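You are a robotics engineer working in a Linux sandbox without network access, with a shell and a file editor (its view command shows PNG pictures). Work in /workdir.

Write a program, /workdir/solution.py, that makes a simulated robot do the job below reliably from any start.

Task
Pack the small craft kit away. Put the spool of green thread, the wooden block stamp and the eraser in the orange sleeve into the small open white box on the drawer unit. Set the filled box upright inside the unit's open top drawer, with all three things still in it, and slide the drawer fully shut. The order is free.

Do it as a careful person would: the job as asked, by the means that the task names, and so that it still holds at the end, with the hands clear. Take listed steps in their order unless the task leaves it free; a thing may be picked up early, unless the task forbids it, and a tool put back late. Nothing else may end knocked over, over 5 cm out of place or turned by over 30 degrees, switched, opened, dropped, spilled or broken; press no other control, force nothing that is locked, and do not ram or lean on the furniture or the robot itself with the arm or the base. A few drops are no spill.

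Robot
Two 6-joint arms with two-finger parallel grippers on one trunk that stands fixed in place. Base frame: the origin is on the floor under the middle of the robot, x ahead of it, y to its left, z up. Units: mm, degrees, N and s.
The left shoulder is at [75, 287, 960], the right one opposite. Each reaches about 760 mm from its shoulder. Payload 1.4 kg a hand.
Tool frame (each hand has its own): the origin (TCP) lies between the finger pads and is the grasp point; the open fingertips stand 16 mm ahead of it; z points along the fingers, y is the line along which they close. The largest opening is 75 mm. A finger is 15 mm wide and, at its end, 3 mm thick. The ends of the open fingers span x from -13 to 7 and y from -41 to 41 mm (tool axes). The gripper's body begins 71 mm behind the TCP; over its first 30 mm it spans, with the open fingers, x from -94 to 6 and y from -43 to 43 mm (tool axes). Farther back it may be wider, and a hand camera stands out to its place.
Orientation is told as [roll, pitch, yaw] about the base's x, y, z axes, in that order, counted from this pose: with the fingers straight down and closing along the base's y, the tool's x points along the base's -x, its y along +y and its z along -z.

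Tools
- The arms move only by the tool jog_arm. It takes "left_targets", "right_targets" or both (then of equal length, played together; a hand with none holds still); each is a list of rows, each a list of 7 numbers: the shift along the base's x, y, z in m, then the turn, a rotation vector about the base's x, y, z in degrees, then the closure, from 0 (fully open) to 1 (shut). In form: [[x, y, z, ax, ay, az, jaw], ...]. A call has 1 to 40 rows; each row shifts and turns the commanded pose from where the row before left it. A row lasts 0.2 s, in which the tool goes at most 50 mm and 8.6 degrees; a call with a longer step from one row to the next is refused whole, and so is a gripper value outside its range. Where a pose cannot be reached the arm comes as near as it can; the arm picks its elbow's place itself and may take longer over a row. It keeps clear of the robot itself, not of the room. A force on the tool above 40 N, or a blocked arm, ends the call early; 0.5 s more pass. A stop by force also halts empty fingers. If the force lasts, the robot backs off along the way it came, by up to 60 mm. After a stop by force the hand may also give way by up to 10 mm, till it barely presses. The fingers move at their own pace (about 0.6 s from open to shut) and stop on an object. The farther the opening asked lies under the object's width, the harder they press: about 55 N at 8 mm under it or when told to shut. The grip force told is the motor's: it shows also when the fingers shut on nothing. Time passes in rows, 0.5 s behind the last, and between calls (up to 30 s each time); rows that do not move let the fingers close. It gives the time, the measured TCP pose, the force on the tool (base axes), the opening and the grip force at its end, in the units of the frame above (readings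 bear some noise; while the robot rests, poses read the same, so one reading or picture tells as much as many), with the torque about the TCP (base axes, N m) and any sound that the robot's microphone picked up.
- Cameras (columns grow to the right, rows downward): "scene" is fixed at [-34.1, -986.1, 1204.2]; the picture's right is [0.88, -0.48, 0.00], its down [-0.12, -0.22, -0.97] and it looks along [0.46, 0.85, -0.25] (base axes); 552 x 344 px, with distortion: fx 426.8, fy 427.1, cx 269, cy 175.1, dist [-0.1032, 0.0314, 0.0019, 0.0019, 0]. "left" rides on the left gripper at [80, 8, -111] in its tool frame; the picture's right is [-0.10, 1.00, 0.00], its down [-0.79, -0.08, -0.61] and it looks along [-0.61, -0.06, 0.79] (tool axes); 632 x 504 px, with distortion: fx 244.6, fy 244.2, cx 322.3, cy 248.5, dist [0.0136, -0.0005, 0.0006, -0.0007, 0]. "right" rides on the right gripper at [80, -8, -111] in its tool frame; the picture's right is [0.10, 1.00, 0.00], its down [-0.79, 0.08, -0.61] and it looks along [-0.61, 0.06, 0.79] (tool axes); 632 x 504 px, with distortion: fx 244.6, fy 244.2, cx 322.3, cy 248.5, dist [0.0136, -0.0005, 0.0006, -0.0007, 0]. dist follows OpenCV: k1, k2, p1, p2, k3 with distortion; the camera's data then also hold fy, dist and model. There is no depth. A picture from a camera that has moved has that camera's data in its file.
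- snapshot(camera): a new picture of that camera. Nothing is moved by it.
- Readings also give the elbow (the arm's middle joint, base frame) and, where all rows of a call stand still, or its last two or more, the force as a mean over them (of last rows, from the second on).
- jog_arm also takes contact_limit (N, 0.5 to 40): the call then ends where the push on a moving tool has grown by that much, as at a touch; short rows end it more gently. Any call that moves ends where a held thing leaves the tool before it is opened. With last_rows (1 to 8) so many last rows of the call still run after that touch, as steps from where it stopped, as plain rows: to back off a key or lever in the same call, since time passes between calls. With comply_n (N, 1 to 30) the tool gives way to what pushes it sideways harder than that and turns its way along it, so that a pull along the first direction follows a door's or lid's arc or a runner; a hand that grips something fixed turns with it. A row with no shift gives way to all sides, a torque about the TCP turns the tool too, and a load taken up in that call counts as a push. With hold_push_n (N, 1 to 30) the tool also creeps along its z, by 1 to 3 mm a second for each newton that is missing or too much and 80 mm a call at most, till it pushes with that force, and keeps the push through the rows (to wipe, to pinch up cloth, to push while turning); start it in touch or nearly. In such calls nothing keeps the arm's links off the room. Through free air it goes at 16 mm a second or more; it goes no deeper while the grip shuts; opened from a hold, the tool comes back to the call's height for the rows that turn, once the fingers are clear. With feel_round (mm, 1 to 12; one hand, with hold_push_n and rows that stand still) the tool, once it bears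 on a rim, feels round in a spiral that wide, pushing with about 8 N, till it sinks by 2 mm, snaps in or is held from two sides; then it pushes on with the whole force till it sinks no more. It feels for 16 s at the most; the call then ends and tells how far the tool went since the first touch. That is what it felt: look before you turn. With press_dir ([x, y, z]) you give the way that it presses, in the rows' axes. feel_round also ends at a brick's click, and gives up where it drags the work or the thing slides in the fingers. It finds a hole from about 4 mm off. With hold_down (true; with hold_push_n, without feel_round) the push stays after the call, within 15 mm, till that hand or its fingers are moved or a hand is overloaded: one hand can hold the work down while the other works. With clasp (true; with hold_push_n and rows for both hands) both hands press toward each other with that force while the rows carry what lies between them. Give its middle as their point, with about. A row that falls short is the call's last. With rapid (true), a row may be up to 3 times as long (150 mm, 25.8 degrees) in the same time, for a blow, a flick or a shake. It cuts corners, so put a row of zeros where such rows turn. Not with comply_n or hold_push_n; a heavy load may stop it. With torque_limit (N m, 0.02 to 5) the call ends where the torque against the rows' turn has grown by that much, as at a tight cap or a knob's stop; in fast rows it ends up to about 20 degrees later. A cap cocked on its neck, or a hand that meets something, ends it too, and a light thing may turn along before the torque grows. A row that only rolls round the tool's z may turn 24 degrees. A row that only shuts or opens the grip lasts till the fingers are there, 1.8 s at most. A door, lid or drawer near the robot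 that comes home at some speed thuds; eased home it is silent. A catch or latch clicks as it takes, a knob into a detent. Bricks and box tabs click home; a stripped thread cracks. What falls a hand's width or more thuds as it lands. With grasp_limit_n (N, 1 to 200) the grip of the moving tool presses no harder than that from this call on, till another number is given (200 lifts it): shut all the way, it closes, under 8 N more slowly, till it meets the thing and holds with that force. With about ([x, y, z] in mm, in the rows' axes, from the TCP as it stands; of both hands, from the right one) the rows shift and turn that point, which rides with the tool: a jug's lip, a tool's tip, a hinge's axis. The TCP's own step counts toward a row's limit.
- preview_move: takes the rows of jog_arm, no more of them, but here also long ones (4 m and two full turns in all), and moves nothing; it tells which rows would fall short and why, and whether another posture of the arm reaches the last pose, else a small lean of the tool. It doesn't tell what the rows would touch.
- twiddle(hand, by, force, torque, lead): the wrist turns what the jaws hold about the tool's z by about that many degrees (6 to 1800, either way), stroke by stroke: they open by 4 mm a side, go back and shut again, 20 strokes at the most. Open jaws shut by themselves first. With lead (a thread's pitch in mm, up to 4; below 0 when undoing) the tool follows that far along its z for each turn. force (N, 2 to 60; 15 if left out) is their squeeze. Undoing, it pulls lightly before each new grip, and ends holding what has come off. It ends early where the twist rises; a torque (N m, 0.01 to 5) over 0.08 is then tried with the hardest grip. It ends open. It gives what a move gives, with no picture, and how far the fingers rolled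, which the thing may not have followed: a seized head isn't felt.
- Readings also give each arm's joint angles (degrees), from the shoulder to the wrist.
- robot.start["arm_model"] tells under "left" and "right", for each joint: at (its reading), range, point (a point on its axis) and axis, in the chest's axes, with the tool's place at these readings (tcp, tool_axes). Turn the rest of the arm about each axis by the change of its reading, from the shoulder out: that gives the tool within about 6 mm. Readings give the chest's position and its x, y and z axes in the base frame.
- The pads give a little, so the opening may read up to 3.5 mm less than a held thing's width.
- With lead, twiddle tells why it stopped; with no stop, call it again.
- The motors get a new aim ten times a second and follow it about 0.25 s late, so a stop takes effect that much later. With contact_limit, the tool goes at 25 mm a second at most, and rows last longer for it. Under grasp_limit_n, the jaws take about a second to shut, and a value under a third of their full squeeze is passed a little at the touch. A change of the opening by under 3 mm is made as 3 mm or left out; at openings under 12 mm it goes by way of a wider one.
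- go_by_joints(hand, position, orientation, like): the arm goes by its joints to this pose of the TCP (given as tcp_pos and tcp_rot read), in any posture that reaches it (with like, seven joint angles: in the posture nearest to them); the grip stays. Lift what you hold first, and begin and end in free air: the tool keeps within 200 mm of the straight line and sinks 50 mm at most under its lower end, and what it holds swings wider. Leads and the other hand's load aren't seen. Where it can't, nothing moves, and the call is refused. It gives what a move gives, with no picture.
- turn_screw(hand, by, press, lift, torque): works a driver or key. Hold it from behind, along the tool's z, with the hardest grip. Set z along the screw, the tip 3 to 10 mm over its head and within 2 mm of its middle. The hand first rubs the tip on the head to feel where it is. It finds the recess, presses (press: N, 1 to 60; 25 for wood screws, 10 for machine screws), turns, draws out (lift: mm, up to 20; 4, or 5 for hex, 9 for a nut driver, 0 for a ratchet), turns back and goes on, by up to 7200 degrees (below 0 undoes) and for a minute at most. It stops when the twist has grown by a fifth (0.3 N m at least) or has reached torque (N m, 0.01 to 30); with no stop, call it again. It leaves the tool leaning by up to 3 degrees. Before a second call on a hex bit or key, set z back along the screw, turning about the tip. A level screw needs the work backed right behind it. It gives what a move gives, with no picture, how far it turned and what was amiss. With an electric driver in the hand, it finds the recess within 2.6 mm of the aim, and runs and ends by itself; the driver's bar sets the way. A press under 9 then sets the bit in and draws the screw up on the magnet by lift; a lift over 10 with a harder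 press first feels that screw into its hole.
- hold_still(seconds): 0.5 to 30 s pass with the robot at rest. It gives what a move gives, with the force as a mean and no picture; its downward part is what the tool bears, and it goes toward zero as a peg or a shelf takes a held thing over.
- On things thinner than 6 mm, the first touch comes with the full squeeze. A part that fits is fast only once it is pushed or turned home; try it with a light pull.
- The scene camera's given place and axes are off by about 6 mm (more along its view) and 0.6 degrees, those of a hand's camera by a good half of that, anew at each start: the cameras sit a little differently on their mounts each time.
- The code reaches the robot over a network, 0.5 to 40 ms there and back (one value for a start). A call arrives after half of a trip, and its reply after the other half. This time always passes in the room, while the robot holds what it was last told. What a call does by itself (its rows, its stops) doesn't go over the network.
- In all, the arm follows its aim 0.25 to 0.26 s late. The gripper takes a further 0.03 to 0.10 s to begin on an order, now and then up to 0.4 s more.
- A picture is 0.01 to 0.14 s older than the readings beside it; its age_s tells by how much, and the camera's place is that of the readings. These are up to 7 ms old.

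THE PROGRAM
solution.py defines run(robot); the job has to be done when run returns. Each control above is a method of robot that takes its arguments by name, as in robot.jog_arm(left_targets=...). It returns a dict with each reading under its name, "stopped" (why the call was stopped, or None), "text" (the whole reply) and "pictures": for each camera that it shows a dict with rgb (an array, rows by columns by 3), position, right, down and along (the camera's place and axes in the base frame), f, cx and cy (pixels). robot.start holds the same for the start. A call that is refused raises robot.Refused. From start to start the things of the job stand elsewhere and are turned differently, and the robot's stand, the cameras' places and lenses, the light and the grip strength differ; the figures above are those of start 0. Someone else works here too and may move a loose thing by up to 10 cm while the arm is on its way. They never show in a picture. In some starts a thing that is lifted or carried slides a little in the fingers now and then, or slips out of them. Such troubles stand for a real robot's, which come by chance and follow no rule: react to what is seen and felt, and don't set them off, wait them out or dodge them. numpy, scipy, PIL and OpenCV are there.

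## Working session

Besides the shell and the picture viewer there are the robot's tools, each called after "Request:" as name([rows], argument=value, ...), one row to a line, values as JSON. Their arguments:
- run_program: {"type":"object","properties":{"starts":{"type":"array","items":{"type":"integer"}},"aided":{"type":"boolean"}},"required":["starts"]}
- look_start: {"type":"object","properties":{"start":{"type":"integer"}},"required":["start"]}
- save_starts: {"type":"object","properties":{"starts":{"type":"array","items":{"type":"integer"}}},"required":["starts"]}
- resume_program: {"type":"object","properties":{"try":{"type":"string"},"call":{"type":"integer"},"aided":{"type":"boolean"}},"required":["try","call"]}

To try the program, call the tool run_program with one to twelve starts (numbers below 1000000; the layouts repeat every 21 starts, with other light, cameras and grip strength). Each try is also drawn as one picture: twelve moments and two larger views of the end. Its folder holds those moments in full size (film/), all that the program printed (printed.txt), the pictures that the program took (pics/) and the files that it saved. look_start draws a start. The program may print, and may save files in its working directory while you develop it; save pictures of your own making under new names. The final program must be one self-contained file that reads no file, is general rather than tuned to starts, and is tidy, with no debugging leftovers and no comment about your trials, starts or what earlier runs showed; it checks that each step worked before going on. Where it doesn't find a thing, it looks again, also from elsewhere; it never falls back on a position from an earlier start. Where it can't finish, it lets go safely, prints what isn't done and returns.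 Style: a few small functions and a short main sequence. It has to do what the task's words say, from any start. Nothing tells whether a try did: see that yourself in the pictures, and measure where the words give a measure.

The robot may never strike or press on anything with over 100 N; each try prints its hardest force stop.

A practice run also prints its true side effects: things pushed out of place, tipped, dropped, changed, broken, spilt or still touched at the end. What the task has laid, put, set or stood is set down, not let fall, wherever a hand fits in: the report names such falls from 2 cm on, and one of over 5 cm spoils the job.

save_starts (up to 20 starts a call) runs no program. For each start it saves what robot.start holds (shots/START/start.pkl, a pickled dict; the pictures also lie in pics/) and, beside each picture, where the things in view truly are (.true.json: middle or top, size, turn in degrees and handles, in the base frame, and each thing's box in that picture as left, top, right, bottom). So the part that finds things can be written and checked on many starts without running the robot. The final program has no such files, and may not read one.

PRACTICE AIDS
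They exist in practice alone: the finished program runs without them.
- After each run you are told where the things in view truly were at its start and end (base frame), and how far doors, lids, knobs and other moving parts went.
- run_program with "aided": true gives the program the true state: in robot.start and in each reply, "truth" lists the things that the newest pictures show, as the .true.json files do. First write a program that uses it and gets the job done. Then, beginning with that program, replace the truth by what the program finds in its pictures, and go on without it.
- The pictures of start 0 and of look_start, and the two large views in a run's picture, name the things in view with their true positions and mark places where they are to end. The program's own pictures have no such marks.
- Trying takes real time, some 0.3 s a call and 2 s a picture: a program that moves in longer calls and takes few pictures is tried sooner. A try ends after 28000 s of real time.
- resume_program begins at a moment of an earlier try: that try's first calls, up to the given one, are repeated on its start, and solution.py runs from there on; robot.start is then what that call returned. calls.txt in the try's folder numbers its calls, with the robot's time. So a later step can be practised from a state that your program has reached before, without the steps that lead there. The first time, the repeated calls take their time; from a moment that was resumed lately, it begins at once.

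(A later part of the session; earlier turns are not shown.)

```bash
cd /workdir && cat parts/p5_*.py
```

```text
# ---------------------------------------------------------------- planning

TIPS = np.array([(5, 0, 16), (-5, 0, 16), (7, 0, 13)])
ROOMY = 9                            # more clearance than this gains nothing
PUSH_START = 12                      # how far before the drawer's front a push begins
PRESS, DRAG = 12, 65                 # how far below a thing's top the fingers aim to drag it, and for how far
Grasp = namedtuple("Grasp", "value arm tool grip width gap")
Move = namedtuple("Move", "value clear grasp tool place")


def clearance(poses, balls, bodies, floor=-np.inf, sunk=ROOMY):
    """How far balls carried at these poses stay from the bodies. The floor counts as sunk."""
    out = np.full(len(poses), 50.)
    for body in bodies:
        local = np.float32(inverse(body.pose) @ poses)
        points = local[:, :3, :3] @ np.float32(balls[:, :3].T) + local[:, :3, 3:]
        for low, high in body.shape.blocks:
            if body.pose[2, 2] > .99 and body.pose[2, 3] + high[2] < floor + 2:
                low, high = low - (0, 0, sunk), high - (0, 0, sunk)
            away = abs(points - np.float32((low + high) / 2)[:, None]) - np.float32((high - low) / 2)[:, None]
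            out = np.minimum(out, (away.max(1) - np.float32(balls[:, 3])).min(1))
    return out


def solid(thing):
    return Body(thing.name, Shape(1, [-thing.size / 2, thing.size / 2]), thing.pose)


def padded(arm, gap):
    """The hand's balls, with more margin round the parts that are far from the fingertips."""
    balls = hand_balls(gap, arm.side)
    balls[:, 3] += 6 * (balls[:, 3] > 0)
    return balls


def reach_value(arm, poses):
    """Minus infinity where the arm cannot go to a pose and above it; else more for an easier pose."""
    slack = arm.slack(poses)
    keep = slack > 0
    slack[keep] = np.minimum(slack[keep], arm.slack(arm.raised(poses[keep], hand_balls(30, arm.side)[::3])) + 16)
    return np.where(slack > 0, .2 * np.minimum(slack, 15), -np.inf)


def holds(kit, thing):
    """Ways to pinch a thing: the middle of its upper edge, the closing direction, width and length."""
    top = thing.pose[:3, 3] + (0, 0, thing.height() / 2)
    axes = np.argsort(abs(thing.pose[2, :3]))[:2]
    if thing is kit.spool and 2 not in axes:
        return [(top, angle, 28, 0) for angle in range(0, 180, 12)]
    ways = [(thing.pose[:3, k], thing.size[k], thing.size[other]) for k, other in zip(axes, axes[::-1])]
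    if thing is kit.box:
        return [(top + s * way * (width / 2 - 1.5), bearing(way), 3, length) for way, width, length in ways for s in (1, -1)]
    return [(top, bearing(way), width, length) for way, width, length in ways]


def grasp_clearance(kit, arm, thing, tools, gap, ignore=()):
    balls = padded(arm, gap)
    clear = clearance(tools, balls, kit.placed(thing, *ignore) + kit.room, thing.bottom())
    if thing is kit.box:
        return np.minimum(clear, clearance(tools, balls, [thing]))
    return clear if kit.box in ignore else np.minimum(clear, clearance(tools, balls[balls[:, 3] > 0], [solid(kit.box)]))


def grasps(kit, arm, thing, ignore=()):
    """A varied choice of good grasps. Fingers that close askew turn the thing square to them."""
    found = {}
    for top, closing, width, length in holds(kit, thing):
        span = max(length / 2 - 15, 0)
        skews = (0, 14, -14, 28, -28)[:1 if not length or width > 45 else 3 if thing is kit.box else 5]
        heading, tilt, offset, depth, skew = grid(closing + np.array([90, -90]), np.arange(-20, 66, 5),
                                                  np.linspace(-span, span, 2 * int(span / 12 + .5) + 1), (15, 10), skews)
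        pinch = top + level(yaw=heading)[:, :3, 0] * offset[:, None] - np.outer(depth, UP)
        tools = hand(heading + skew, tilt)
        tools[:, :3, 3] = pinch - tools[:, :3, :3] @ PINCH
        tools[:, 2, 3] += np.maximum(thing.bottom() + .5 - moved(tools, TIPS)[..., 2].min(1), 0)
        value = reach_value(arm, tools) - .07 * abs(offset) - .03 * abs(tilt - 25) + .3 * depth \
            - .16 * abs(skew) - .25 * max(width - 40, 0)
        for tried in kit.tried:
            value -= 4 * np.exp(-(np.linalg.norm((tools - tried)[:, :3] * (2, 2, 2, .04), axis=(1, 2))) ** 2)
        keep = np.flatnonzero(np.isfinite(value))
        keep = keep[np.argsort(-value[keep])[:500]]
        for play in (28, 16):
            gaps = np.minimum(width + play + .8 * abs(skew), 75)
            for gap in np.unique(gaps[keep]):
                part = keep[gaps[keep] == gap]
                for k, clear in zip(part, grasp_clearance(kit, arm, thing, tools[part], gap, ignore)):
                    key = (round((heading[k] + skew[k]) % 360 / 24), tilt[k] // 10, np.sign(offset[k]), *np.round(top))
                    worth = value[k] + min(clear, ROOMY) + .06 * play - 18
                    if clear > 3 and (key not in found or worth > found[key].value):
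                        square = turn_about(pinch[k], (0, 0, skew[k])) @ thing.pose
                        found[key] = Grasp(worth, arm, tools[k], inverse(tools[k]) @ square, width, gap)
    return sorted(found.values(), key=lambda grasp: -grasp.value)[:24]


def resting(thing):
    """The thing's present way of resting, as a pose over the origin with its length along x."""
    pose = squared(thing.pose, np.zeros(3))
    length = max(pose[:3, :3].T * thing.size[:, None], key=lambda way: np.hypot(*way[:2]))
    return level(z=thing.height(pose) / 2, yaw=-bearing(length)) @ rigid(pose[:3, :3], (0, 0, 0))


def spots(kit, thing, frame, xs, ys, turns, margin):
    """Poses of a thing on a grid of a level frame that keep a margin from all else, and how much more."""
    x, y, yaw = grid(xs, ys, turns)
    poses = frame @ level(x, y, 0, yaw) @ resting(thing)
    clear = clearance(poses, thing_balls(thing, np.eye(4)), kit.placed(*kit.with_contents(thing)), frame[2, 3], 100)
    return poses[clear > margin], clear[clear > margin] - margin


def in_box(kit, thing):
    """Places in the box, with their merits: on its floor, or else squarely on top of a flat item."""
    floor = kit.box.pose @ level(z=BOX_FLOOR - BOX_RIM / 2)
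    poses, clear = spots(kit, thing, floor, np.arange(-42, 43, 6), np.arange(-24, 25, 6), np.arange(0, 360, 15), 4)
    places = [(poses, np.minimum(clear - 4, 0) + .03 * abs((inverse(floor) @ poses)[:, 0, 3]))]
    for below in kit.packed():
        top = below.bottom() + below.height()
        if below not in (thing, kit.spool) and top + 2 * resting(thing)[2, 3] < kit.box.bottom() + BOX_RIM + 1:
            on = level(*below.pose[:2, 3], top, bearing(below.pose[:3, 0]))
            poses, clear = spots(kit, thing, on, (-4, 0, 4), (0,), np.arange(0, 360, 10), 4)
            places.append((poses, np.minimum(clear - 4, 0) - 1 - 3 * abs((inverse(on) @ poses)[:, 1, 0])))
    return [np.concatenate(part) for part in zip(*places)]


def in_drawer(kit, thing):
    xs, ys = np.arange(80, -kit.drawer.pose[0, 3] - 50, 12), np.arange(-90, 91, 15)
    poses, clear = spots(kit, thing, kit.drawer.pose @ level(z=DRAWER_FLOOR), xs, ys, np.arange(0, 360, 15), 12)
    return poses, .4 * np.minimum(clear - 20, 0)


def nearer(kit, thing):
    """Free places on the top, the better the nearer to the arms and the less in the way of other grasps."""
    edge = max(thing.size.max() / 2 + 8, 40)
    poses, clear = spots(kit, thing, np.eye(4), np.arange(edge, 230, 20), np.linspace(edge - 192, 192 - edge, 15),
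                         np.arange(0, 360, 30), 12)
    arms = [kit.near_arm(t) for t in ([kit.box] if thing is not kit.box else kit.loose() or [thing])]
    ways = np.array([poses[:, :2, 3] - arm.foot[:2] for arm in arms])
    askew = abs(np.sin(np.radians(bearing(ways) - bearing(poses[:, :2, 0])))).mean(0) * (thing is not kit.spool)
    merit = .2 * np.minimum(clear - 25, 0) - .08 * np.maximum(np.linalg.norm(ways, axis=2).max(0) - 520, 0) - 4 * askew
    for item in kit.loose() if thing is kit.box else ():
        choice = [g for arm in kit.arms for g in grasps(kit, arm, item, [thing])[:12]]
        if choice:
            merit += np.max([np.where(room_beside(thing, poses, g.tool, padded(g.arm, g.gap)) > 8, g.value, -25)
                             for g in choice], 0)
    return poses, merit


def room_beside(thing, poses, tool, balls):
    """The clearance between balls at a tool's pose and a thing, at each of its poses."""
    low = balls[:, :3] @ tool[2, :3] + tool[2, 3] - balls[:, 3] < 65
    return clearance(thing.pose @ inverse(poses) @ tool, balls[low], [solid(thing)])


def placings(kit, thing, grasp, poses, merit, most=200):
    """The moves that set a thing down at these places, or as far into the box as the hand fits."""
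    tools = poses @ inverse(grasp.grip)
    merit = merit + reach_value(grasp.arm, tools) + grasp.value - ROOMY - 3
    keep = np.argsort(-merit - RNG.uniform(0, 6, len(merit)))[:min(most, np.isfinite(merit).sum())]
    floors, moves = np.round(poses[keep, 2, 3] - thing.height(poses[keep]) / 2), []
    others, balls = kit.placed(*kit.with_contents(thing)) + kit.room, padded(grasp.arm, grasp.width + 6)
    for floor in np.unique(floors):
        part = keep[floors == floor]
        for short in (0, 6, 12, 24, 36):
            lifted = level(z=short) @ tools[part]
            clears = clearance(lifted, balls, others, floor)
            moves += [Move(merit[k] + min(clear, ROOMY) - .5 * short - 15 * (short > 15), clear, grasp, tool, poses[k])
                      for k, tool, clear in zip(part, lifted, clears) if clear > 2]
            if floor != round(kit.box.bottom() + BOX_FLOOR) or clears.max() > ROOMY:
                break
    return moves


def all_moves(kit, thing, where):
    """The ways to take a thing to one of the places, the best first and one for each place."""
    choice, best = [g for arm in kit.arms for g in grasps(kit, arm, thing)], {}
    places = where(kit, thing) if choice else None
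    for move in (m for grasp in choice for m in placings(kit, thing, grasp, *places)):
        key = (*np.round(move.place[:3, 3]), round(bearing(move.tool[:3, 1]) / 20))
        if key not in best or move.value > best[key].value:
            best[key] = move
    return sorted(best.values(), key=lambda move: -move.value)


def next_packing(kit, moves):
    """Of all items' moves into the box, the one that also leaves the best moves for the others."""
    best, best_value = (None, None), -np.inf
    for item in [item for item in moves if moves[item]]:
        firsts = moves[item][:400]
        poses, value = np.array([m.place for m in firsts]), np.array([m.value for m in firsts])
        for other in [other for other in moves if other is not item]:
            stacked = -3 if (item, other) == (kit.stamp, kit.eraser) else -6 if other is kit.eraser and kit.stamp not in kit.packed() else -25
            after = np.full(len(poses), min(stacked + moves[other][0].grasp.value, -1) if moves[other] else -25.)
            for later in moves[other][:60] + moves[other][60::max(len(moves[other]) // 90, 1)]:
                balls = np.r_[padded(later.grasp.arm, later.grasp.width + 6), thing_balls(other, later.grasp.grip)]
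                clear = room_beside(item, poses, later.tool, balls)
                after = np.maximum(after, np.where(clear > 3, later.value + np.minimum(clear - min(later.clear, ROOMY), 0), -25))
            value += after
        if value.max() > best_value:
            best, best_value = (item, firsts[value.argmax()]), value.max()
    return *best, best_value


def best_view(kit, arms, point, distance, steep):
    """An arm and a pose from which its camera sees a point well."""
    turn, tilt, far = grid(np.arange(-45, 46, 15), np.arange(-5, 56, 5), distance * np.array([.85, 1, 1.15]))
    sights = LENS + np.outer(far, (-.2, 0, .98))
    patches = np.tile(point + 20 * np.r_[np.eye(3), -np.eye(3)[:2]], (len(far), 1, 1))
    views = []
    for arm in arms:
        poses = hand(bearing(point - arm.foot) + turn, tilt)
        poses[:, :3, 3] = point - (poses[:, :3, :3] @ sights[..., None])[..., 0]
        poses = arm.raised(poses)
        value = reach_value(arm, poses) - .15 * abs(tilt - steep) - .05 * abs(turn) - .02 * abs(far - distance)
        for body in kit.placed(*kit.items):
            frame = inverse(body.pose)
            value -= 3 * hidden(moved(frame, patches), moved(frame @ poses, LENS[None])[:, 0], body.shape.blocks).sum(1)
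        value[clearance(poses, padded(arm, 75), kit.placed() + kit.room) < 10] = -np.inf
        views.append((value.max() + 3 * (arm is kit.busy), arm, poses[value.argmax()]))
    value, arm, pose = max(views, key=lambda view: view[0])
    return (arm, pose) if np.isfinite(value) else None


def touching(points, heading, tilt, roll):
    """Poses that bring the middle of the shut fingertips to these points."""
    poses = hand(heading, tilt, roll=roll)
    poses[:, :3, 3] = points - poses[:, :3, :3] @ (0, 0, 16)
    return poses


def best_drag(kit, thing):
    """An arm, a pose of its shut fingertips in the box or as far over an item as can be, and the way to pull."""
    arm = kit.near_arm(thing)
    outward = level(yaw=bearing(thing.pose[:3, 3] - arm.foot))[:3, 0]
    turn, tilt, roll, offset = grid(np.arange(-15, 16, 5), np.arange(40, 89, 3), (0, 45, -45, 90, -90), np.arange(-44, 45, 3))
    points = thing.pose[:3, 3] + np.outer(offset, outward) + (0, 0, thing.height() / 2 - PRESS * (thing is kit.box))
    poses = touching(points, bearing(outward) + turn, tilt, roll)
    poses[:, 2, 3] += points[:, 2] - moved(poses, np.r_[finger_points(0, 1), finger_points(0, -1)])[..., 2].min(1)
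    far_edge = 14 if thing is kit.spool else (thing.size / 2 / (abs(outward @ thing.pose[:3, :3]) + 1e-6)).min()
    value = reach_value(arm, poses) - .4 * abs(offset - (far_edge + 10) * (thing is not kit.box)) - .05 * (abs(turn) + tilt)
    keep, balls = np.flatnonzero(np.isfinite(value) & (offset > 8 - far_edge)), padded(arm, 0)
    clear = np.min([clearance(level(*-way * outward) @ poses[keep], balls, kit.placed(thing) + kit.room, 0, 5)
                    for way in np.linspace(0, DRAG, 4)], 0)
    if thing is kit.box:
        clear = np.minimum(clear, clearance(poses[keep], balls, [thing]))
    keep, value = keep[clear > 2], (value[keep] + .3 * np.minimum(clear, ROOMY))[clear > 2]
    return (arm, poses[keep[value.argmax()]], -DRAG * outward) if len(keep) else None


def best_push(kit):
    """An arm, a pose of its shut fingers at the drawer's front, and how far it can push from there."""
    front, best, best_value = kit.drawer.pose[0, 3], None, -np.inf
    heading, tilt, roll, y = grid(np.arange(-90, 91, 10), np.arange(-20, 66, 7), (0, 45, -45, 90, -90), np.arange(-120, 121, 30))
    poses = touching(np.c_[0 * y + front, y, 0 * y - 45], heading, tilt, roll)
    fingers = moved(poses, np.r_[finger_points(0, 1), finger_points(0, -1)])
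    sloping = np.where(fingers[..., 2] < -18, fingers[..., 0], -np.inf).max(1) - front
    poses[:, 0, 3] -= sloping
    for arm in kit.arms:
        balls, start = hand_balls(0, arm.side), level(-PUSH_START) @ poses
        value = reach_value(arm, start) - .01 * (abs(y) + abs(roll) + np.hypot(*arm.foot[:2])) + 4 * poses[:, 0, 2] - .3 * sloping
        keep = np.flatnonzero(np.isfinite(value) & (sloping < 20))
        room = clearance(start[keep], balls, [kit.unit, kit.drawer] + kit.room)
        value[keep] += np.minimum(room, 12) + .3 * np.minimum(clearance(start[keep], balls, kit.room), 25)
        keep = keep[room > 3]
        keep = keep[clearance(poses[keep], balls[balls[:, 2] < -35], [kit.drawer]) > 4]
        for way in np.linspace(0, -front, 5)[1:]:
            ends = level(way) @ poses[keep]
            clear = clearance(ends, balls[balls[:, 2] < -10], [kit.unit] + kit.room)
            good = (clear > 4) & (arm.slack(level(25) @ ends) > 0)
            keep, worth = keep[good], (.03 * way + 12 * (way == -front) + value[keep] + .5 * np.minimum(clear, 12))[good]
            if len(keep) and worth.max() > best_value:
                best, best_value = (arm, poses[keep[worth.argmax()]], way), worth.max()
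    return best
```

```bash
cd /workdir && cat parts/p6_*.py; cat debug.py; cat sm.py; cat rp.py; cat lg.sh; cat m.py
```

```text
# ---------------------------------------------------------------- handling

def take_turn(kit, arm):
    """Move the other arm out of the way, and let this one get its bearings before its first task."""
    for other in kit.arms:
        if other is not arm:
            other.park()
    kit.busy = arm
    if arm.sighted_at is None:
        look_at(kit, (130, 0, 0), 400, 38, [arm])


def look_at(kit, point, distance, steep, arms=None):
    view = best_view(kit, arms or kit.arms, np.array(point), distance, steep)
    if view is not None:
        arm, pose = view
        if arms is None:
            take_turn(kit, arm)
        arm.rise()
        arm.open(75)
        arm.travel(pose, 15)
        return kit.look(arm), arm.pose @ arm.mount


def survey(kit):
    """Look closely at each thing whose pose is rough, and from one side after another for missing ones."""
    views = [((130, 0, 0), 330, 38), ((200, 110, 0), 260, 40), ((200, -110, 0), 260, 40), ((60, 120, 0), 240, 25),
             ((60, -120, 0), 240, 25), ((-110, 0, DRAWER_FLOOR), 330, 5), ((300, 0, 0), 300, 50)]
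    if kit.box.pose is not None:
        views.insert(1, (kit.box.pose[:3, 3], 230, 0))
    checked = []
    while True:
        rough = [thing for thing in kit.things if thing.pose is not None and thing.doubt == ROUGH and thing not in checked]
        if rough:
            checked.append(rough[0])
            look_at(kit, rough[0].pose[:3, 3], 250, 20)
        elif kit.missing() and views:
            look_at(kit, *views.pop(0))
        elif kit.box.pose is None:
            raise Trouble("the box is not in sight")
        else:
            return


def home_in(kit, arm, aim, short):
    """Bring the hand to just short of the pose that aim tells, which is asked again after each look."""
    pose = aim()
    for _ in range(5):
        arm.travel(pose)
        for high in True, False:
            kit.look(arm)
            pose, last = aim(), pose
            if np.linalg.norm((pose - last)[:3, 3]) + 40 * np.linalg.norm((pose - last)[:3, 1]) > 16:
                break
            if high:
                arm.settle(arm.raised(pose), 4, 2)
                arm.lower(level(z=short) @ pose)
            arm.settle(level(z=short) @ pose, 3 if high else 2)
        else:
            return pose
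    raise Trouble("the hand's aim keeps changing")


def drift(kit, thing, before):
    """The shift and turn of a thing from where it was seen before, which have to be small."""
    if thing.pose is None:
        raise Trouble(f"the {thing.name} is not where it was")
    turn = bearing((thing.pose @ inverse(before))[:3, 0])
    if thing is kit.spool and abs(thing.pose[2, 2]) > .7:
        turn = 0
    if np.linalg.norm((thing.pose - before)[:3, 3]) > 12 or abs(turn) > 12 or abs(thing.height() - thing.height(before)) > 3:
        raise Trouble(f"the {thing.name} lies elsewhere now")
    return level(*thing.pose[:3, 3], turn) @ level(*-before[:3, 3])


def pick_up(kit, thing, grasp):
    arm, before = grasp.arm, thing.pose
    kit.tried.append(grasp.tool)
    take_turn(kit, arm)
    arm.rise()
    arm.open(grasp.gap)
    home_in(kit, arm, lambda: drift(kit, thing, before) @ grasp.tool, 0)
    held = drift(kit, thing, before) @ grasp.tool @ grasp.grip
    arm.open(0)
    if not .4 * grasp.width < arm.gap < grasp.width + 5:
        arm.open(grasp.gap)
        raise Trouble(f"the fingers missed the {thing.name}")
    arm.load, arm.grip, arm.taken_at = thing, inverse(arm.pose) @ held, arm.pose
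    arm.rise()


def release(kit, arm, room):
    kit.shift(arm.load, arm.load_set_down())
    arm.load = None
    arm.open(arm.gap + 2 * np.clip(room, 4.5, 14))
    arm.rise()


def set_down(kit, thing, move, where):
    """Keep as near to the planned move as the grip and the places allow when they are seen afresh."""
    arm, frame = move.grasp.arm, kit.box if where is in_box else kit.unit
    planned = inverse(frame.pose) @ move.tool

    def aim():
        nonlocal move, planned
        if arm.gap < EMPTY or frame.pose is None:
            raise Trouble(f"the {thing.name} or its place is gone")
        grasp = move.grasp._replace(grip=inverse(arm.pose) @ arm.load_set_down())
        poses, merit = where(kit, thing)
        off = np.linalg.norm((poses @ inverse(grasp.grip) - frame.pose @ planned)[:, :3], axis=1)
        moves = placings(kit, thing, grasp, poses, merit - off @ (0, 12, 0, .3), 400)
        if not moves:
            raise Trouble(f"no room for the {thing.name}")
        move = max(moves, key=lambda other: other.value)
        planned = inverse(frame.pose) @ move.tool
        return move.tool

    pose = home_in(kit, arm, aim, 13)
    arm.lower(level(z=2) @ pose, max(20 - (pose @ move.grasp.grip - move.place)[2, 3], 8))
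    release(kit, arm, move.clear + 1)
    kit.shift(thing, move.place)
    thing.doubt = 4
    kit.look(arm)


def carry(kit, thing, move, where):
    pick_up(kit, thing, move.grasp)
    set_down(kit, thing, move, where)


def drag(kit, thing):
    """Draw a thing that is too far away to be grasped toward the robot with the fingertips."""
    plan, before = best_drag(kit, thing), thing.pose
    if plan is None:
        return False
    arm, pose, way = plan
    take_turn(kit, arm)
    arm.rise()
    arm.open(0)
    pose = home_in(kit, arm, lambda: level(*(drift(kit, thing, before) @ before - before)[:3, 3]) @ pose, 14)
    arm.lower(pose)
    pose = level(z=-PRESS * (thing is not kit.box)) @ pose
    arm.go([level(*way * k) @ pose for k in np.linspace(0, 1, 12)], 6)
    kit.shift(thing, level(*way) @ thing.pose)
    thing.doubt = ROUGH
    look_at(kit, thing.pose[:3, 3], 260, 35)
    return True


def let_go(kit):
    """Put back what a hand still holds, doubt where the things are, and raise the hands."""
    for arm in kit.arms:
        if arm.load is not None:
            thing = arm.load
            arm.rest()
            lost = arm.gap < EMPTY
            if not lost:
                try:
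                    arm.travel(arm.taken_at)
                    kit.look(arm)
                    arm.lower(arm.taken_at, np.inf)
                except Trouble as trouble:
                    print("In putting back:", trouble)
                    lost = True
            release(kit, arm, 8)
            if lost:
                kit.shift(thing, None)
        arm.rise()
    for thing in [kit.box] + kit.loose():
        thing.doubt = ROUGH


# ---------------------------------------------------------------- the job

def bring_nearer(kit, thing):
    moves = all_moves(kit, thing, nearer)
    if moves and np.linalg.norm((moves[0].place - thing.pose)[:3]) > 25:
        carry(kit, thing, moves[0], nearer)
        return True
    return False


def out_of_reach(kit, thing):
    return not any(grasps(kit, arm, thing, kit.things) for arm in kit.arms)


def pack_one(kit, fetched):
    """Put one more item in the box, or else bring the box or an item to where that is easier."""
    for thing in [kit.box] + kit.loose():
        if out_of_reach(kit, thing) and drag(kit, thing):
            return
    moves = {item: all_moves(kit, item, in_box) for item in kit.loose()}
    item, move, value = next_packing(kit, moves)
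    if value < -6 * len(moves) - 2:
        for thing in [kit.box] + [i for i in moves if not moves[i] or moves[i][0].value < -8]:
            if thing not in fetched and bring_nearer(kit, thing):
                fetched.append(thing)
                return
    fetched.clear()
    if item is not None:
        carry(kit, item, move, in_box)
    elif not any(drag(kit, thing) for thing in moves):
        raise Trouble("no way to pack the " + ", ".join(i.name for i in moves))


def stow_box(kit):
    moves = all_moves(kit, kit.box, in_drawer)
    if moves:
        carry(kit, kit.box, moves[0], in_drawer)
    elif not bring_nearer(kit, kit.box) and not drag(kit, kit.box):
        raise Trouble("no way to carry the box")


def pack(kit, fetched):
    """One step toward a filled box in the drawer. Tells whether that is reached."""
    take_turn(kit, kit.busy or kit.near_arm(kit.box))
    survey(kit)
    if not kit.loose():
        look_at(kit, kit.box.pose[:3, 3], 230, 0)
        survey(kit)
    if kit.loose():
        pack_one(kit, fetched)
    elif not kit.stowed():
        stow_box(kit)
    else:
        return True
    return False


def shut_drawer(kit):
    """Push the drawer in as far as one pose of the hand allows. Tells whether it is then shut."""
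    push, before = best_push(kit), kit.drawer.pose[0, 3]
    if push is None:
        raise Trouble("no way to push the drawer")
    arm, pose, way = push
    start = level(-PUSH_START) @ pose
    take_turn(kit, arm)
    arm.rise()
    arm.open(0)
    home_in(kit, arm, lambda: start, 0)
    stalls, arm.clicked = 0, False
    arm.go([level(x) @ pose for x in np.arange(0, way - 10, 10)], 12)
    while before + way > -1 and stalls < (1 if arm.clicked else 5) and (arm.pose - pose)[0, 3] < way + 20:
        reached = (arm.pose - pose)[0, 3]
        arm.follow([level(reached + 12) @ pose], 4, contact_limit=20)
        stalls += (arm.pose - pose)[0, 3] < reached + 3
    front = min(before + (arm.pose - pose)[0, 3], 0)
    kit.drawer.pose = level(front)
    kit.shift(kit.box, level(front - before) @ kit.box.pose)
    arm.go([level(-35 - 12 * stalls) @ arm.pose], 15)
    if arm.clicked and front > -15:
        return True
    view = look_at(kit, (front, 0, -22), 280, 15)
    if view is not None:
        kit.drawer.pose = level(min(-kit.find_opening(*view, np.arange(0, 340, 2)), front))
    return kit.drawer.pose[0, 3] > -7


def persist(kit, step, tries, *args):
    """Repeat a step until it tells that its aim is reached, starting afresh after any trouble."""
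    for _ in range(tries):
        try:
            if step(kit, *args):
                return
        except Trouble as trouble:
            print("Starting afresh:", trouble)
            let_go(kit)
    raise Trouble("too many attempts")


def run(robot):
    kit, todo = Kit(robot), ["the filled box is not in the drawer", "the drawer is not shut"]
    try:
        kit.find_unit(robot.start["pictures"]["scene"])
        persist(kit, pack, 26, [])
        todo[:1] = [f"the {name} was not seen in the box" for name in kit.missing()]
        persist(kit, shut_drawer, 5)
        todo.pop()
        for arm in kit.arms:
            arm.park()
    except (Trouble, robot.Refused) as trouble:
        print("Stopped:", trouble)
    print("Not done: " + "; ".join(todo) if todo else "The kit is packed away.")

# ---- dev logging
import time as _time, pickle as _pickle, traceback as _tb
np.set_printoptions(precision=1, suppress=True, linewidth=200)
_N = {'spool': 'thread spool', 'box': 'storage box', 'stamp': 'wood block stamp', 'eraser': 'eraser'}
_D = dict(n=0, truth={}, U=None, t=0, t0=_time.time(), looks=[])
_logf = open('log.txt', 'w')
def _log(*a):
    print(f'[{_D["t"]:5.0f}|{_time.time()-_D["t0"]:4.0f}]', *a, file=_logf, flush=True)
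def _tl(T): return f'({T[0,3]:.0f},{T[1,3]:.0f},{T[2,3]:.0f} t{np.degrees(np.arccos(np.clip(-T[2,2],-1,1))):.0f} h{bearing(T[:3,2]-T[:3,0]):.0f})'
def _note(r):
    _D['t'] = r.get('time_s', _D['t'])
    if r.get('truth'):
        tr = r['truth']; tr = tr['things'] if isinstance(tr, dict) and 'things' in tr else tr
        _D['truth'] = {t['name']: t for t in tr} if isinstance(tr, list) else tr
        t = _D['truth'].get('top craft drawer unit drawer inside')
        if _D['U'] is None and t: _D['U'] = level(t['top'][0], t['top'][1], 780, t['yaw'] + 90) @ level(40)
class _Rob:
    def __init__(s, r): s.r = r; s.start = r.start; s.Refused = r.Refused; s.n = 0; _note(r.start)
    def __getattr__(s, k):
        def f(**kw):
            r = getattr(s.r, k)(**kw); _note(r); s.n += 1
            if k == 'jog_arm':
                a = 'left' if 'left_targets' in kw else 'right'; rows = np.array(kw[a + '_targets'])
                _log(f'  #{s.n} jog {a[0]} n{len(rows)} d{rows[:,:3].sum(0)*1000} r{np.linalg.norm(rows[:,3:6].sum(0)):.0f} -> {np.array(r[a+"_tcp_pos"])} F{np.array(r[a+"_contact_force"])} gap {r[a+"_finger_gap"]}', r['stopped'] or '', *[l for l in r['text'].split('\n') if 'sound' in l.lower() or 'heard' in l.lower()])
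            return r
        return f
def _draw(pic, eye, bodies, k=1):
    im = np.ascontiguousarray(pic.data['rgb'][..., ::-1]).copy()
    for b in bodies:
        if b.pose is None: continue
        free = pic.free; pic.free = np.ones_like(free)
        P, _, _, seen, _ = pic.view(b.shape.edges, b.pose[None], eye, screens_of(b, [o for o in bodies if o.pose is not None])); pic.free = free
        for x, y in zip(*pic.pixels(P[seen])): cv2.circle(im, (int(round(x)), int(round(y))), 1, (0, 0, 255) if b.seen or b.colour is None else (255, 0, 0), -1)
    return im
def _state(kit):
    return dict(extra={b.name: (b.doubt, b.inside) for b in kit.things}, bodies={b.name: (None if b.pose is None else b.pose.copy()) for b in [kit.unit, kit.drawer] + kit.things}, base=kit.arms[0].base,
                arms={a.name: {k: (v.name if isinstance(v, Body) else v) for k, v in a.__dict__.items() if k != 'robot'} for a in kit.arms})
def _beliefs(kit):
    out = []
    for b in kit.things:
        s = b.name[:3] + ('+' if b.seen else '-')
        if hasattr(b, 'report'): s += '[%.0f %.0f %.0f]' % tuple(np.array(b.report) * 10); del b.report
        if b.pose is not None:
            s += '(%.0f,%.0f,%.0f y%.0f%s)' % (*b.pose[:3, 3], bearing(b.pose[:3, 0]) % 180, '' if b.pose[2, 2] > .99 else ' L%.0f' % np.degrees(np.arccos(np.clip(b.pose[2, 2], -1, 1))))
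            t = _D['truth'].get(_N[b.name])
            if t and _D['U'] is not None and 'centre' in t:
                T = inverse(_D['U']) @ level(*t['centre'], t.get('yaw', 0))
                s += 'e(%.0f,%.0f,%.0f y%.0f)' % (*(b.pose - T)[:3, 3], 0 if b is kit.spool else (bearing(b.pose[:3, 0]) - bearing(T[:3, 0]) + 90) % 180 - 90)
        out.append(s)
    return ' '.join(out) + ' dr%.0f' % kit.drawer.pose[0, 3]
_look = Kit.look
def _look2(kit, arm):
    before, st = arm.pose, _state(kit)
    pic = _look(kit, arm); _D['n'] += 1
    _log(f'LOOK {_D["n"]} {arm.name[0]} {_tl(arm.pose)} corr{step_between(before, arm.pose)}', _beliefs(kit))
    im = _draw(pic, arm.pose @ arm.mount, [kit.unit, kit.drawer] + kit.things)[::-1, ::-1].copy()
    cv2.putText(im, str(_D['n']), (5, 25), 0, .9, (0, 255, 255), 2); cv2.imwrite(f'look{_D["n"]:02d}.jpg', im)
    _pickle.dump(dict(data=pic.data, state=st, arm=arm.name, truth=_D['truth'], U=_D['U'], after=_state(kit)), open(f'look{_D["n"]:02d}.pkl', 'wb'))
    return pic
Kit.look = _look2
_carry = carry
def carry(kit, thing, move, where):
    g = move.grasp
    _log(f'CARRY {thing.name} {where.__name__} {g.arm.name} from {_tl(g.tool)} w{g.width:.0f} gap{g.gap:.0f} g{g.value:.0f} to {_tl(move.tool)} v{move.value:.0f} c{move.clear:.0f}')
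    return _carry(kit, thing, move, where)
_drag = drag
def drag(kit, thing):
    _log(f'DRAG {thing.name}'); return _drag(kit, thing)
def print(*a, _p=print, **k):
    if 'file' not in k: _log('PRINT', *a)
    _p(*a, **k)
_lower = Arm.lower
def _lower2(arm, pose, *a, **k):
    try: return _lower(arm, pose, *a, **k)
    finally: _log(f' lower to {_tl(pose)} left {step_between(arm.pose, pose)}')
Arm.lower = _lower2
_run = run
def run(robot):
    try: _run(_Rob(robot))
    except Exception:
        _log(_tb.format_exc()); raise
    finally: _log('END')
import sys,re,glob
def summary(d,full=False):
    out=[]; n=0
    for l in open(d+'/log.txt'):
        l=re.sub(r'  +',' ',l.rstrip()); body=l[l.find(']')+2:]
        if ' jog ' in l:
            m=re.search(r'gap [\d.-]+ +(\S.*)',l)
            if m and 'tool changed' not in m.group(1): out.append('!'+body.split()[0]+' '+m.group(1)[:60])
        elif body.startswith('LOOK'):
            n=body.split()[1]; bad=[]
            for name,seen,e in re.findall(r'(box|sta|era|spo)([+-])(?:\[[^]]*\])?(?:\([^)]*\)(?:e\(([^)]*)\))?|(?= ))',body[body.find(']'):]):
                if e and seen=='+':
                    v=[float(x) for x in re.findall(r'-?\d+',e)[:4]]
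                    if max(map(abs,v[:3]))>9 or abs(v[3])>7: bad.append(f'{name}e({e})')
            bad+=[x+'?' for x in re.findall(r'(box|sta|era|spo)[-+](?:\[[^]]*\])? ',body)]
            c=[float(x) for x in re.search(r'corr\[([^]]*)\]',body).group(1).split()]
            if max(map(abs,c[:3]))>12: bad.append('corr%s'%c[:3])
            if bad: out.append(f'L{n}:'+','.join(bad))
        elif body.startswith('CARRY'):
            w=body.split(); t=re.findall(r' t(\d+)',body); out.append(f'\n  {n}|{w[1][:3]}>{w[2][-3:]} {w[3][0]} t{t[0]} '+' '.join(re.findall(r' ([wgc]-?\d+)',body)))
        elif body.startswith('DRAG'): out.append(f'\n  {n}|'+body)
        elif body.startswith('PRINT'): out.append(f'<{n}|{body[6:]}>')
        elif body.startswith('lower') or body.startswith(' lower'): pass
        elif body.startswith('END'): out.append(l[:12])
        else: out.append('\n'+l[:200])
    return ' '.join(out)
if __name__=='__main__':
    for d in sorted(glob.glob(f'runs/{int(sys.argv[1]):03d}_start'+(sys.argv[2] if len(sys.argv)>2 else '*'))): print(d[5:],summary(d))
from dv import *
class R: pass
def load(f,after=False):
    d=pickle.load(open(f,'rb')); st=d['after' if after else 'state']
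    r=R(); r.start=start(0); r.snapshot=lambda camera:{'pictures':{camera:d['data']}}
    k=Kit(r); base=st['base']; k.arms=[Arm(r,n,base) for n in('left','right')]
    k.room=[Body("robot", Shape(1, [(-200, -430, 0), (164, 430, 922)]), base),Body("desk and wall", Shape(1, [(-300, -900, -780), (600, -215, -15)],[(-300, -900, -780), (600, -275, 120)],[(-400, 400, -780), (600, 900, 900)]), np.eye(4))]
    for n,p in st['bodies'].items(): getattr(k,n).pose=p
    for b in k.things:
        if 'extra' in st: b.doubt,b.inside=st['extra'][b.name]
        else: k.shift(b,b.pose); b.doubt=2.5
    for a in k.arms:
        a.__dict__.update(st['arms'][a.name])
        if 'sighted' in st['arms'][a.name]: a.sighted_at=level(z=100)@a.reading if a.sighted else None
        if a.load: a.load=getattr(k,a.load)
    for a in k.arms: a.rest=lambda:None
    arm=[a for a in k.arms if a.name==d['arm']][0]; k.busy=arm
    if not after and arm.mount is None: pass
    return k,arm,d
def tpose(d,n):
    t=d['truth'].get(NAMES[n])
    return None if not t or d['U'] is None else inverse(d['U'])@level(*t['centre'],t['yaw'])
def lk(run,s,n): return f'runs/{run:03d}_start{s}/look{n:02d}.pkl'

def beliefs(k,d):
    out=[]
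    for b in k.things:
        s=b.name[:3]+('+' if b.seen else '-')
        if hasattr(b,'report'): s+='[%.0f %.0f %.0f]'%tuple(np.array(b.report)*10); del b.report
        T=tpose(d,b.name)
        if b.pose is None: s+='None'
        elif T is not None: s+='e(%.0f,%.0f,%.0f y%.0f%s)'%(*(b.pose-T)[:3,3],0 if b is k.spool else (yaw_of(b.pose)-yaw_of(T)+90)%180-90,'' if b.pose[2,2]>.99 else ' L%.0f'%np.degrees(np.arccos(b.pose[2,2])))
        out.append(s)
    return ' '.join(out)
def replay(f,draw=False):
    k,arm,d=load(f); before=arm.pose; t=time.time(); pic=k.look(arm)
    print(f[5:-4],'%.1fs'%(time.time()-t),np.round(step_between(before,arm.pose),1),beliefs(k,d),'dr%.0f'%k.drawer.pose[0,3],flush=True)
    return show(pic,arm.pose@arm.mount,k.placed())[::-1,::-1] if draw else None
if __name__=='__main__':
    import sys
    ims=[replay(lk(int(sys.argv[1]),sys.argv[2],int(n)),True) for n in sys.argv[3:]]
    c=2 if len(ims)<=4 else 3
    while len(ims)%c: ims.append(ims[0]*0)
    im=np.vstack([np.hstack(ims[i:i+c]) for i in range(0,len(ims),c)])
    cv2.imwrite('viz/a.png',im if c==2 else cv2.resize(im,None,fx=.75,fy=.75,interpolation=cv2.INTER_AREA))
#!/bin/bash
grep -v ' jog ' /workdir/runs/$(printf %03d $1)_start$2/log.txt | sed -e 's/corr\[\([^]]*\)\]/c[\1]/; s/  */ /g' | cut -c1-${3:-260}
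import sys,glob,cv2,numpy as np
d=f"/workdir/runs/{int(sys.argv[1]):03d}_start{sys.argv[2]}"
ims=[cv2.imread(f'{d}/look{int(n):02d}.jpg') for n in sys.argv[3:]]
c=2 if len(ims)<=4 else 3
while len(ims)%c: ims.append(ims[0]*0)
im=np.vstack([np.hstack(ims[i:i+c]) for i in range(0,len(ims),c)])
if c==3: im=cv2.resize(im,None,fx=.75,fy=.75,interpolation=cv2.INTER_AREA)
cv2.imwrite('/workdir/viz/a.png',im)
```

```bash
cd /workdir && python sm.py 15 143; python sm.py 15 136; ./lg.sh 15 143 230 | sed -n 18,60p
```

```text
015_start143 
  1|box>rer l t25 w3 g0 c27 
  6|era>rer r t50 w22 g-9 c10 
  12|spo>box r t55 w28 g-1 c10 
  17|sta>box r t30 w32 g-3 c8 L20:corr[-1.8, -5.7, -15.6] L21:stae(10,7,5 y-1) 
  22|era>box l t30 w22 g0 c10 L28:sta? L29:sta? L30:sta? L31:sta? L32:sta? L33:sta? L34:sta? L35:erae(10,3,-6 y-0),sta? L36:sta? 
  36|box>wer r t40 w3 g-0 c11 L37:sta? L38:erae(29,39,-6 y-4),sta? L39:erae(6,49,-6 y-5),sta? L40:erae(5,48,-7 y-6),sta? L41:sta?,era? L42:sta?,era? L43:sta? L44:sta? L45:sta? L46:sta? L47:stae(146,-225,124 y-62) 
  47|box>rer r t40 w3 g-0 c19 L49:erae(4,48,-6 y-4) L50:erae(27,37,-10 y-4) L51:erae(27,38,-11 y-4) 
  52|sta>rer r t25 w32 g0 c10 L54:stae(176,134,-6 y-31),erae(12,10,-6 y-1) <54|Starting afresh: the stamp lies elsewhere now> L55:erae(16,9,-21 y1),sta? L56:sta? L57:sta? L58:sta? L59:sta? L60:sta? L61:erae(21,22,-21 y1),sta? L62:erae(13,1,-6 y1) 
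  63|box>wer r t40 w3 g-0 c12 L64:erae(11,11,-6 y-5),sta? L65:stae(11,39,8 y-3) L66:stae(-11,38,9 y-4) L67:stae(-11,39,9 y-4) L69:sta? L70:sta? L71:sta? L72:sta? L73:sta? L74:sta? L75:stae(133,-241,127 y-81) 
  75|sta>rer r t55 w27 g-1 c15 <77|Starting afresh: the fingers missed the stamp> 
  79|sta>rer l t65 w27 g-4 c15 L80:sta? <80|Starting afresh: the stamp is not where it was> L81:sta? L82:sta? L83:sta? L84:sta? L85:sta? L86:sta? L87:sta? L88:sta?,spo? L89:sta?,spo? L90:sta?,spo? L91:sta?,spo? L92:sta?,spo? L93:sta?,spo? L94:sta?,spo? L95:sta?,spo? L96:sta?,spo? L97:sta?,spo? L98:sta?,spo? L99:sta? L100:sta? L101:boxe(10,1,0 y1),erae(14,2,-6 y2),sta? L102:erae(12,3,-6 y4),sta? L103:sta? !#452 heard: click <103|Not done: the stamp was not seen in the box; the spool was not seen in the box> [ 804|1052] 
015_start136 
  2|spo>box l t55 w28 g-2 c9 
  7|sta>box l t25 w32 g-1 c9 
  12|era>box l t25 w22 g0 c9 
  18|box>wer l t15 w3 g-0 c15 L24:spo? L25:spo? L26:spo? L27:spo? L28:spo? L29:spo? L30:spo? L31:spo? L32:spo? L33:spo? L34:spo? !#152 heard: click <34|Not done: the spool was not seen in the box> [ 262| 404] 
[ 98| 157] LOOK 11 r (23,-10,29 t48 h-31) c[ 1. -0.9 0.5 0. 0.3 -0.2] box-[4 3 5](74,119,23 y31)e(3,3,1 y1) sta+[8 9 10](94,-168,14 y87)e(-0,1,0 y1) era+[8 7 6](38,-22,14 y148 L12)e(0,-2,-3 y-1) spo-(246,-76,22 y120)e(3,-0,0 y0) d
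[ 102| 162] lower to (22,-10,20 t48 h-29) left [-1.8 1.2 0.6 0.1 -0. 0.4]
[ 106| 168] LOOK 12 r (24,-12,83 t49 h-29) c[-1. -0.5 -1.8 -0.2 -0.2 0.3] box+[8 7 5](74,117,23 y30)e(3,1,1 y0) sta+[8 10 10](94,-169,14 y86)e(-0,-0,0 y0) era+[8 9 10](40,-22,6 y151)e(3,-2,0 y0) spo+[8 9 9](245,-77,22 y120)e(2,-1,
[ 106| 173] CARRY spool in_box right from (239,-78,30 t55 h6) w28 gap56 g-1 to (98,125,33 t55 h22) v0 c10
[ 114| 181] LOOK 13 r (238,-69,73 t56 h5) c[-2.1 7.1 -8.7 0.5 -1. -1.1] box-(74,117,23 y30)e(3,1,1 y0) sta-(94,-169,14 y86)e(-0,-0,0 y0) era-(40,-22,6 y151)e(3,-2,0 y0) spo+[7 10 10](246,-77,22 y120)e(3,-1,0 y0) dr-241
[ 118| 184] lower to (240,-77,30 t55 h6) left [ 1. 1. 0.4 0.4 -0.4 0.2]
[ 119| 188] LOOK 14 r (239,-79,29 t55 h6) c[ 0. -0.5 -0.2 -0.1 -0.1 -0.1] box-(74,117,23 y30)e(3,1,1 y0) sta-(94,-169,14 y86)e(-0,-0,0 y0) era-(40,-22,6 y151)e(3,-2,0 y0) spo+[8 10 10](247,-77,22 y120)e(4,-1,0 y0) dr-241
[ 128| 201] LOOK 15 r (102,124,99 t54 h22) c[ 3.3 -2.6 0.2 -0.4 0.1 0.5] box+[9 8 5](73,118,23 y31)e(2,2,1 y1) sta-(94,-169,14 y86)e(-0,-0,0 y0) era-(40,-22,6 y151)e(3,-2,0 y0) spo+[7 10 6](106,126,91 y137)e(5,1,1 y0) dr-241
[ 133| 207] lower to (98,127,45 t54 h21) left [-1.9 1. -0.4 0.1 0. 0.5]
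[ 134| 211] LOOK 16 r (99,126,45 t55 h21) c[-1.1 0.1 -0.4 0.1 -0.2 0. ] box+[8 7 6](73,119,23 y31)e(2,3,1 y1) sta-(94,-169,14 y86)e(-0,-0,0 y0) era-(40,-22,6 y151)e(3,-2,0 y0) spo-[4 2 6](103,127,38 y135)e(3,2,1 y0) dr-241
[ 137| 216] lower to (97,127,34 t55 h21) left [ 0.4 -1.2 -1.4 -0.1 0.1 0.2]
[ 141| 223] LOOK 17 r (98,127,87 t55 h21) c[-0.1 -1.2 -0.5 -0.4 0.3 -0.3] box+[8 7 7](73,119,23 y31)e(2,3,1 y1) sta-(94,-169,14 y86)e(-0,-0,0 y0) era-(40,-22,6 y151)e(3,-2,0 y0) spo+[8 9 10](103,129,25 y136)e(3,3,-0 y0) dr-241
[ 141| 224] CARRY stamp in_box right from (92,-176,17 t30 h-80) w32 gap71 g-3 to (58,111,20 t30 h31) v-5 c8
[ 154| 238] LOOK 18 r (81,-178,82 t29 h-79) c[-4.1 0. 11.5 1.5 0.8 1.6] box-(73,119,23 y31)e(2,3,1 y1) sta+[8 10 10](95,-171,14 y85)e(1,-2,0 y-1) era-(40,-22,6 y151)e(3,-2,0 y0) spo-(103,129,25 y136)e(3,3,-0 y0) dr-241
[ 160| 243] lower to (94,-178,17 t30 h-81) left [ 5.4 -0.2 -1.3 -0.5 -1.4 -0.4]
[ 162| 252] LOOK 19 r (93,-177,19 t30 h-80) c[-1.5 -0.2 0.8 -0. -0.2 0.3] box-(73,119,23 y31)e(2,3,1 y1) sta-[5 7 8](95,-171,14 y85)e(-5,-7,-2 y12) era-(40,-22,6 y151)e(3,-2,0 y0) spo-(103,129,25 y136)e(3,3,-0 y0) dr-241
[ 174| 274] LOOK 20 r (52,110,75 t30 h31) c[ -1.8 -5.7 -15.6 -1.5 -1. -0.7] box+[8 7 7](73,120,23 y30)e(2,4,1 y0) sta+[5 9 6](43,106,69 y28)e(7,6,-5 y-3) era-(40,-22,6 y151)e(3,-2,0 y0) spo-(103,129,25 y136)e(3,3,-0 y0) dr-241
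[ 179| 283] lower to (57,117,35 t30 h34) left [ 2.2 2.2 10.7 1.1 -1. 0.3]
[ 183| 294] LOOK 21 r (58,116,30 t30 h34) c[-1.3 -1.6 -2.8 -0.2 0.3 -0.2] box+[8 7 5](71,118,23 y31)e(3,3,1 y0) sta+[7 9 5](52,112,34 y33 L28)e(10,7,5 y-1) era-(40,-22,6 y151)e(3,-2,0 y0) spo-(102,128,25 y137)e(5,4,-0 y0) dr-241
[ 187| 301] lower to (55,115,21 t30 h32) left [-2.1 -1. 0.6 -0.7 0.1 -0.1]
[ 191| 307] LOOK 22 r (48,109,91 t31 h33) c[ 0.8 -0.1 -0.3 0.2 -0.1 -0. ] box+[8 7 8](71,116,23 y32)e(2,3,1 y1) sta+[7 8 7](48,113,17 y33)e(4,6,-3 y-0) era-(40,-22,6 y151)e(3,-2,0 y0) spo+[7 9 8](101,126,25 y136)e(3,2,-0 y0) dr-24
[ 191| 307] CARRY eraser in_box left from (36,-19,17 t30 h-29) w22 gap50 g0 to (41,109,47 t30 h33) v-2 c10
[ 206| 323] LOOK 23 l (42,-19,75 t30 h-29) c[ 3.9 1.5 -1.7 0.6 -0.3 -0.3] box+[8 7 4](67,115,23 y31)e(-2,2,1 y0) sta+[7 8 4](47,111,17 y33)e(3,4,-3 y-0) era+[7 9 10](39,-20,6 y151)e(2,-0,0 y-0) spo+[7 8 6](98,126,25 y136)e(0,2,-0 
[ 210| 328] lower to (35,-18,17 t30 h-29) left [-0. 0.6 -1.5 0.2 0.3 0.2]
[ 211| 333] LOOK 24 l (35,-18,18 t30 h-30) c[ 0. -0.1 -0.1 -0.1 -0.1 -0.4] box+[8 7 4](72,116,23 y32)e(3,3,1 y1) sta-(51,113,17 y33)e(7,6,-3 y0) era+[7 9 10](40,-20,6 y151)e(3,-0,0 y-0) spo-(102,127,25 y136)e(4,3,-0 y0) dr-241
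[ 221| 349] LOOK 25 l (39,103,90 t29 h33) c[-3.1 -4.1 2. -0.1 0. 0.3] box+[8 7 7](70,116,23 y32)e(1,3,1 y1) sta+[5 9 8](50,114,17 y33)e(6,7,-3 y0) era+[9 9 5](43,107,78 y35)e(2,2,0 y3) spo-(101,127,25 y136)e(3,3,-0 y0) dr-241
[ 226| 356] lower to (42,107,61 t29 h31) left [ 0.3 -0.8 2.4 -0.1 0. -0.3]
[ 226| 360] LOOK 26 l (42,109,59 t29 h32) c[ 0.5 0.5 0.7 -0. -0.1 0. ] box+[7 6 6](71,116,23 y32)e(2,3,1 y1) sta+[6 5 3](51,114,17 y33)e(7,7,-3 y-0) era+[8 9 5](48,113,47 y34)e(3,3,-0 y3) spo-(101,127,25 y136)e(3,3,-0 y0) dr-241
[ 230| 365] lower to (42,107,50 t29 h31) left [-3.1 -0.2 -2.8 0.2 0.7 -0.3]
[ 234| 372] LOOK 27 l (39,111,85 t29 h31) c[-0.4 0.1 -1. 0. -0. -0. ] box+[8 7 7](70,116,23 y32)e(1,3,1 y1) sta+[7 5 6](52,113,17 y33)e(7,7,-3 y0) era+[6 9 10](53,118,36 y30)e(8,5,-6 y0) spo+[7 6 6](100,126,25 y136)e(2,2,-0 y0) dr
[ 242| 384] LOOK 28 l (56,121,140 t26 h-25) c[-0.3 1.2 -1.8 -0.8 -0.2 -0.3] box+[8 7 7](67,117,23 y32)e(-2,4,1 y1) sta-[6 1 8] era+[8 9 10](49,115,36 y30)e(4,2,-6 y0) spo+[7 8 8](97,126,25 y136)e(-1,2,-0 y0) dr-241
[ 246| 394] LOOK 29 l (22,69,169 t39 h-31) c[-0.3 1.4 -2.4 0.5 0.1 -0. ] box+[7 6 5](65,116,23 y30)e(-4,3,1 y-1) sta-[5 8 4] era+[8 9 10](49,114,36 y30)e(4,1,-6 y0) spo+[7 6 8](96,126,25 y135)e(-2,2,-0 y0) dr-241
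[ 253| 402] LOOK 30 l (48,121,143 t25 h-25) c[ 0.1 -2.1 3.7 -0.3 -0.3 0.1] box+[8 7 8](65,116,23 y32)e(-4,3,1 y1) sta-[6 5 8] era+[8 10 10](49,114,36 y30)e(4,1,-6 y0) spo+[7 7 8](98,126,25 y137)e(-0,2,-0 y0) dr-241
[ 258| 409] LOOK 31 l (135,133,128 t40 h-20) c[ 0.5 -1.4 -2. 0.1 0.3 -0.2] box+[7 6 4](68,117,23 y32)e(-1,4,1 y1) sta-[3 5 7] era-[8 7 2](51,116,36 y30)e(6,3,-6 y0) spo+[7 9 7](98,125,25 y136)e(-0,1,-0 y0) dr-241
[ 263| 414] LOOK 32 l (117,-49,103 t54 h-36) c[ 0.2 2. -2.6 1.1 -0. 0.2] box-(68,117,23 y32)e(-1,4,1 y1) sta- era-(51,116,36 y30)e(6,3,-6 y0) spo-(98,125,25 y136)e(-0,1,-0 y0) dr-241
[ 268| 420] LOOK 33 l (38,128,126 t26 h-25) c[-0.7 0. 2.8 -1.3 -0.1 -0.1] box+[7 6 8](65,116,23 y32)e(-4,3,1 y1) sta-[6 3 10] era+[8 10 10](50,114,36 y30)e(5,1,-6 y0) spo+[7 8 8](97,126,25 y137)e(-1,2,-0 y0) dr-241
[ 273| 426] LOOK 34 l (25,-83,115 t40 h-43) c[ 3.6 -0.5 -2.7 1.2 -0.2 0.5] box-(65,116,23 y32)e(-4,3,1 y1) sta- era-(50,114,36 y30)e(5,1,-6 y0) spo-(97,126,25 y137)e(-1,2,-0 y0) dr-241
[ 278| 436] LOOK 35 l (-117,7,85 t4 h-47) c[-1. 1.6 4.6 0. 0. 0.5] box+[7 6 6](71,116,23 y32)e(2,3,1 y1) sta-[7 3 6] era+[7 8 9](55,116,36 y30)e(10,3,-6 y-0) spo+[5 8 4](101,125,25 y137)e(3,1,-0 y0) dr-240
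[ 287| 444] LOOK 36 l (173,57,118 t55 h-26) c[-2.1 -2. -2.7 -0.6 -0.2 -1.6] box-(71,116,23 y32)e(2,3,1 y1) sta-[5 4 6] era-(55,116,36 y30)e(10,3,-6 y-0) spo-(101,125,25 y137)e(3,1,-0 y0) dr-240
[ 287| 445] CARRY box in_drawer right from (92,72,33 t40 h32) w3 gap31 g-0 to (-73,16,-98 t40 h60) v-0 c11
[ 301| 458] LOOK 37 r (98,71,75 t40 h31) c[ 4.6 -1.4 1.1 0.2 0.1 -0.3] box+[8 7 9](71,110,23 y32)e(2,-3,1 y1) sta-[5 1 9] era+[5 10 10](53,120,36 y30)e(8,7,-6 y0) spo+[7 9 10](100,122,25 y137)e(2,-2,-0 y0) dr-240
[ 306| 462] lower to (92,66,33 t40 h32) left [ 1.5 -0.2 2. 0.6 -0.1 -0. ]
[ 307| 466] LOOK 38 r (92,67,32 t40 h32) c[ 1.2 0.4 0.5 0. -0.1 -0.3] box+[8 7 8](72,111,23 y32)e(3,-2,1 y1) sta-[7 4 6] era+[6 9 9](74,152,36 y26)e(29,39,-6 y-4) spo-(101,123,25 y138)e(3,-1,-0 y0) dr-240
```

```bash
cd /workdir && python m.py 15 143 19 20 23 27 28 47
```

```text
(no output)
```

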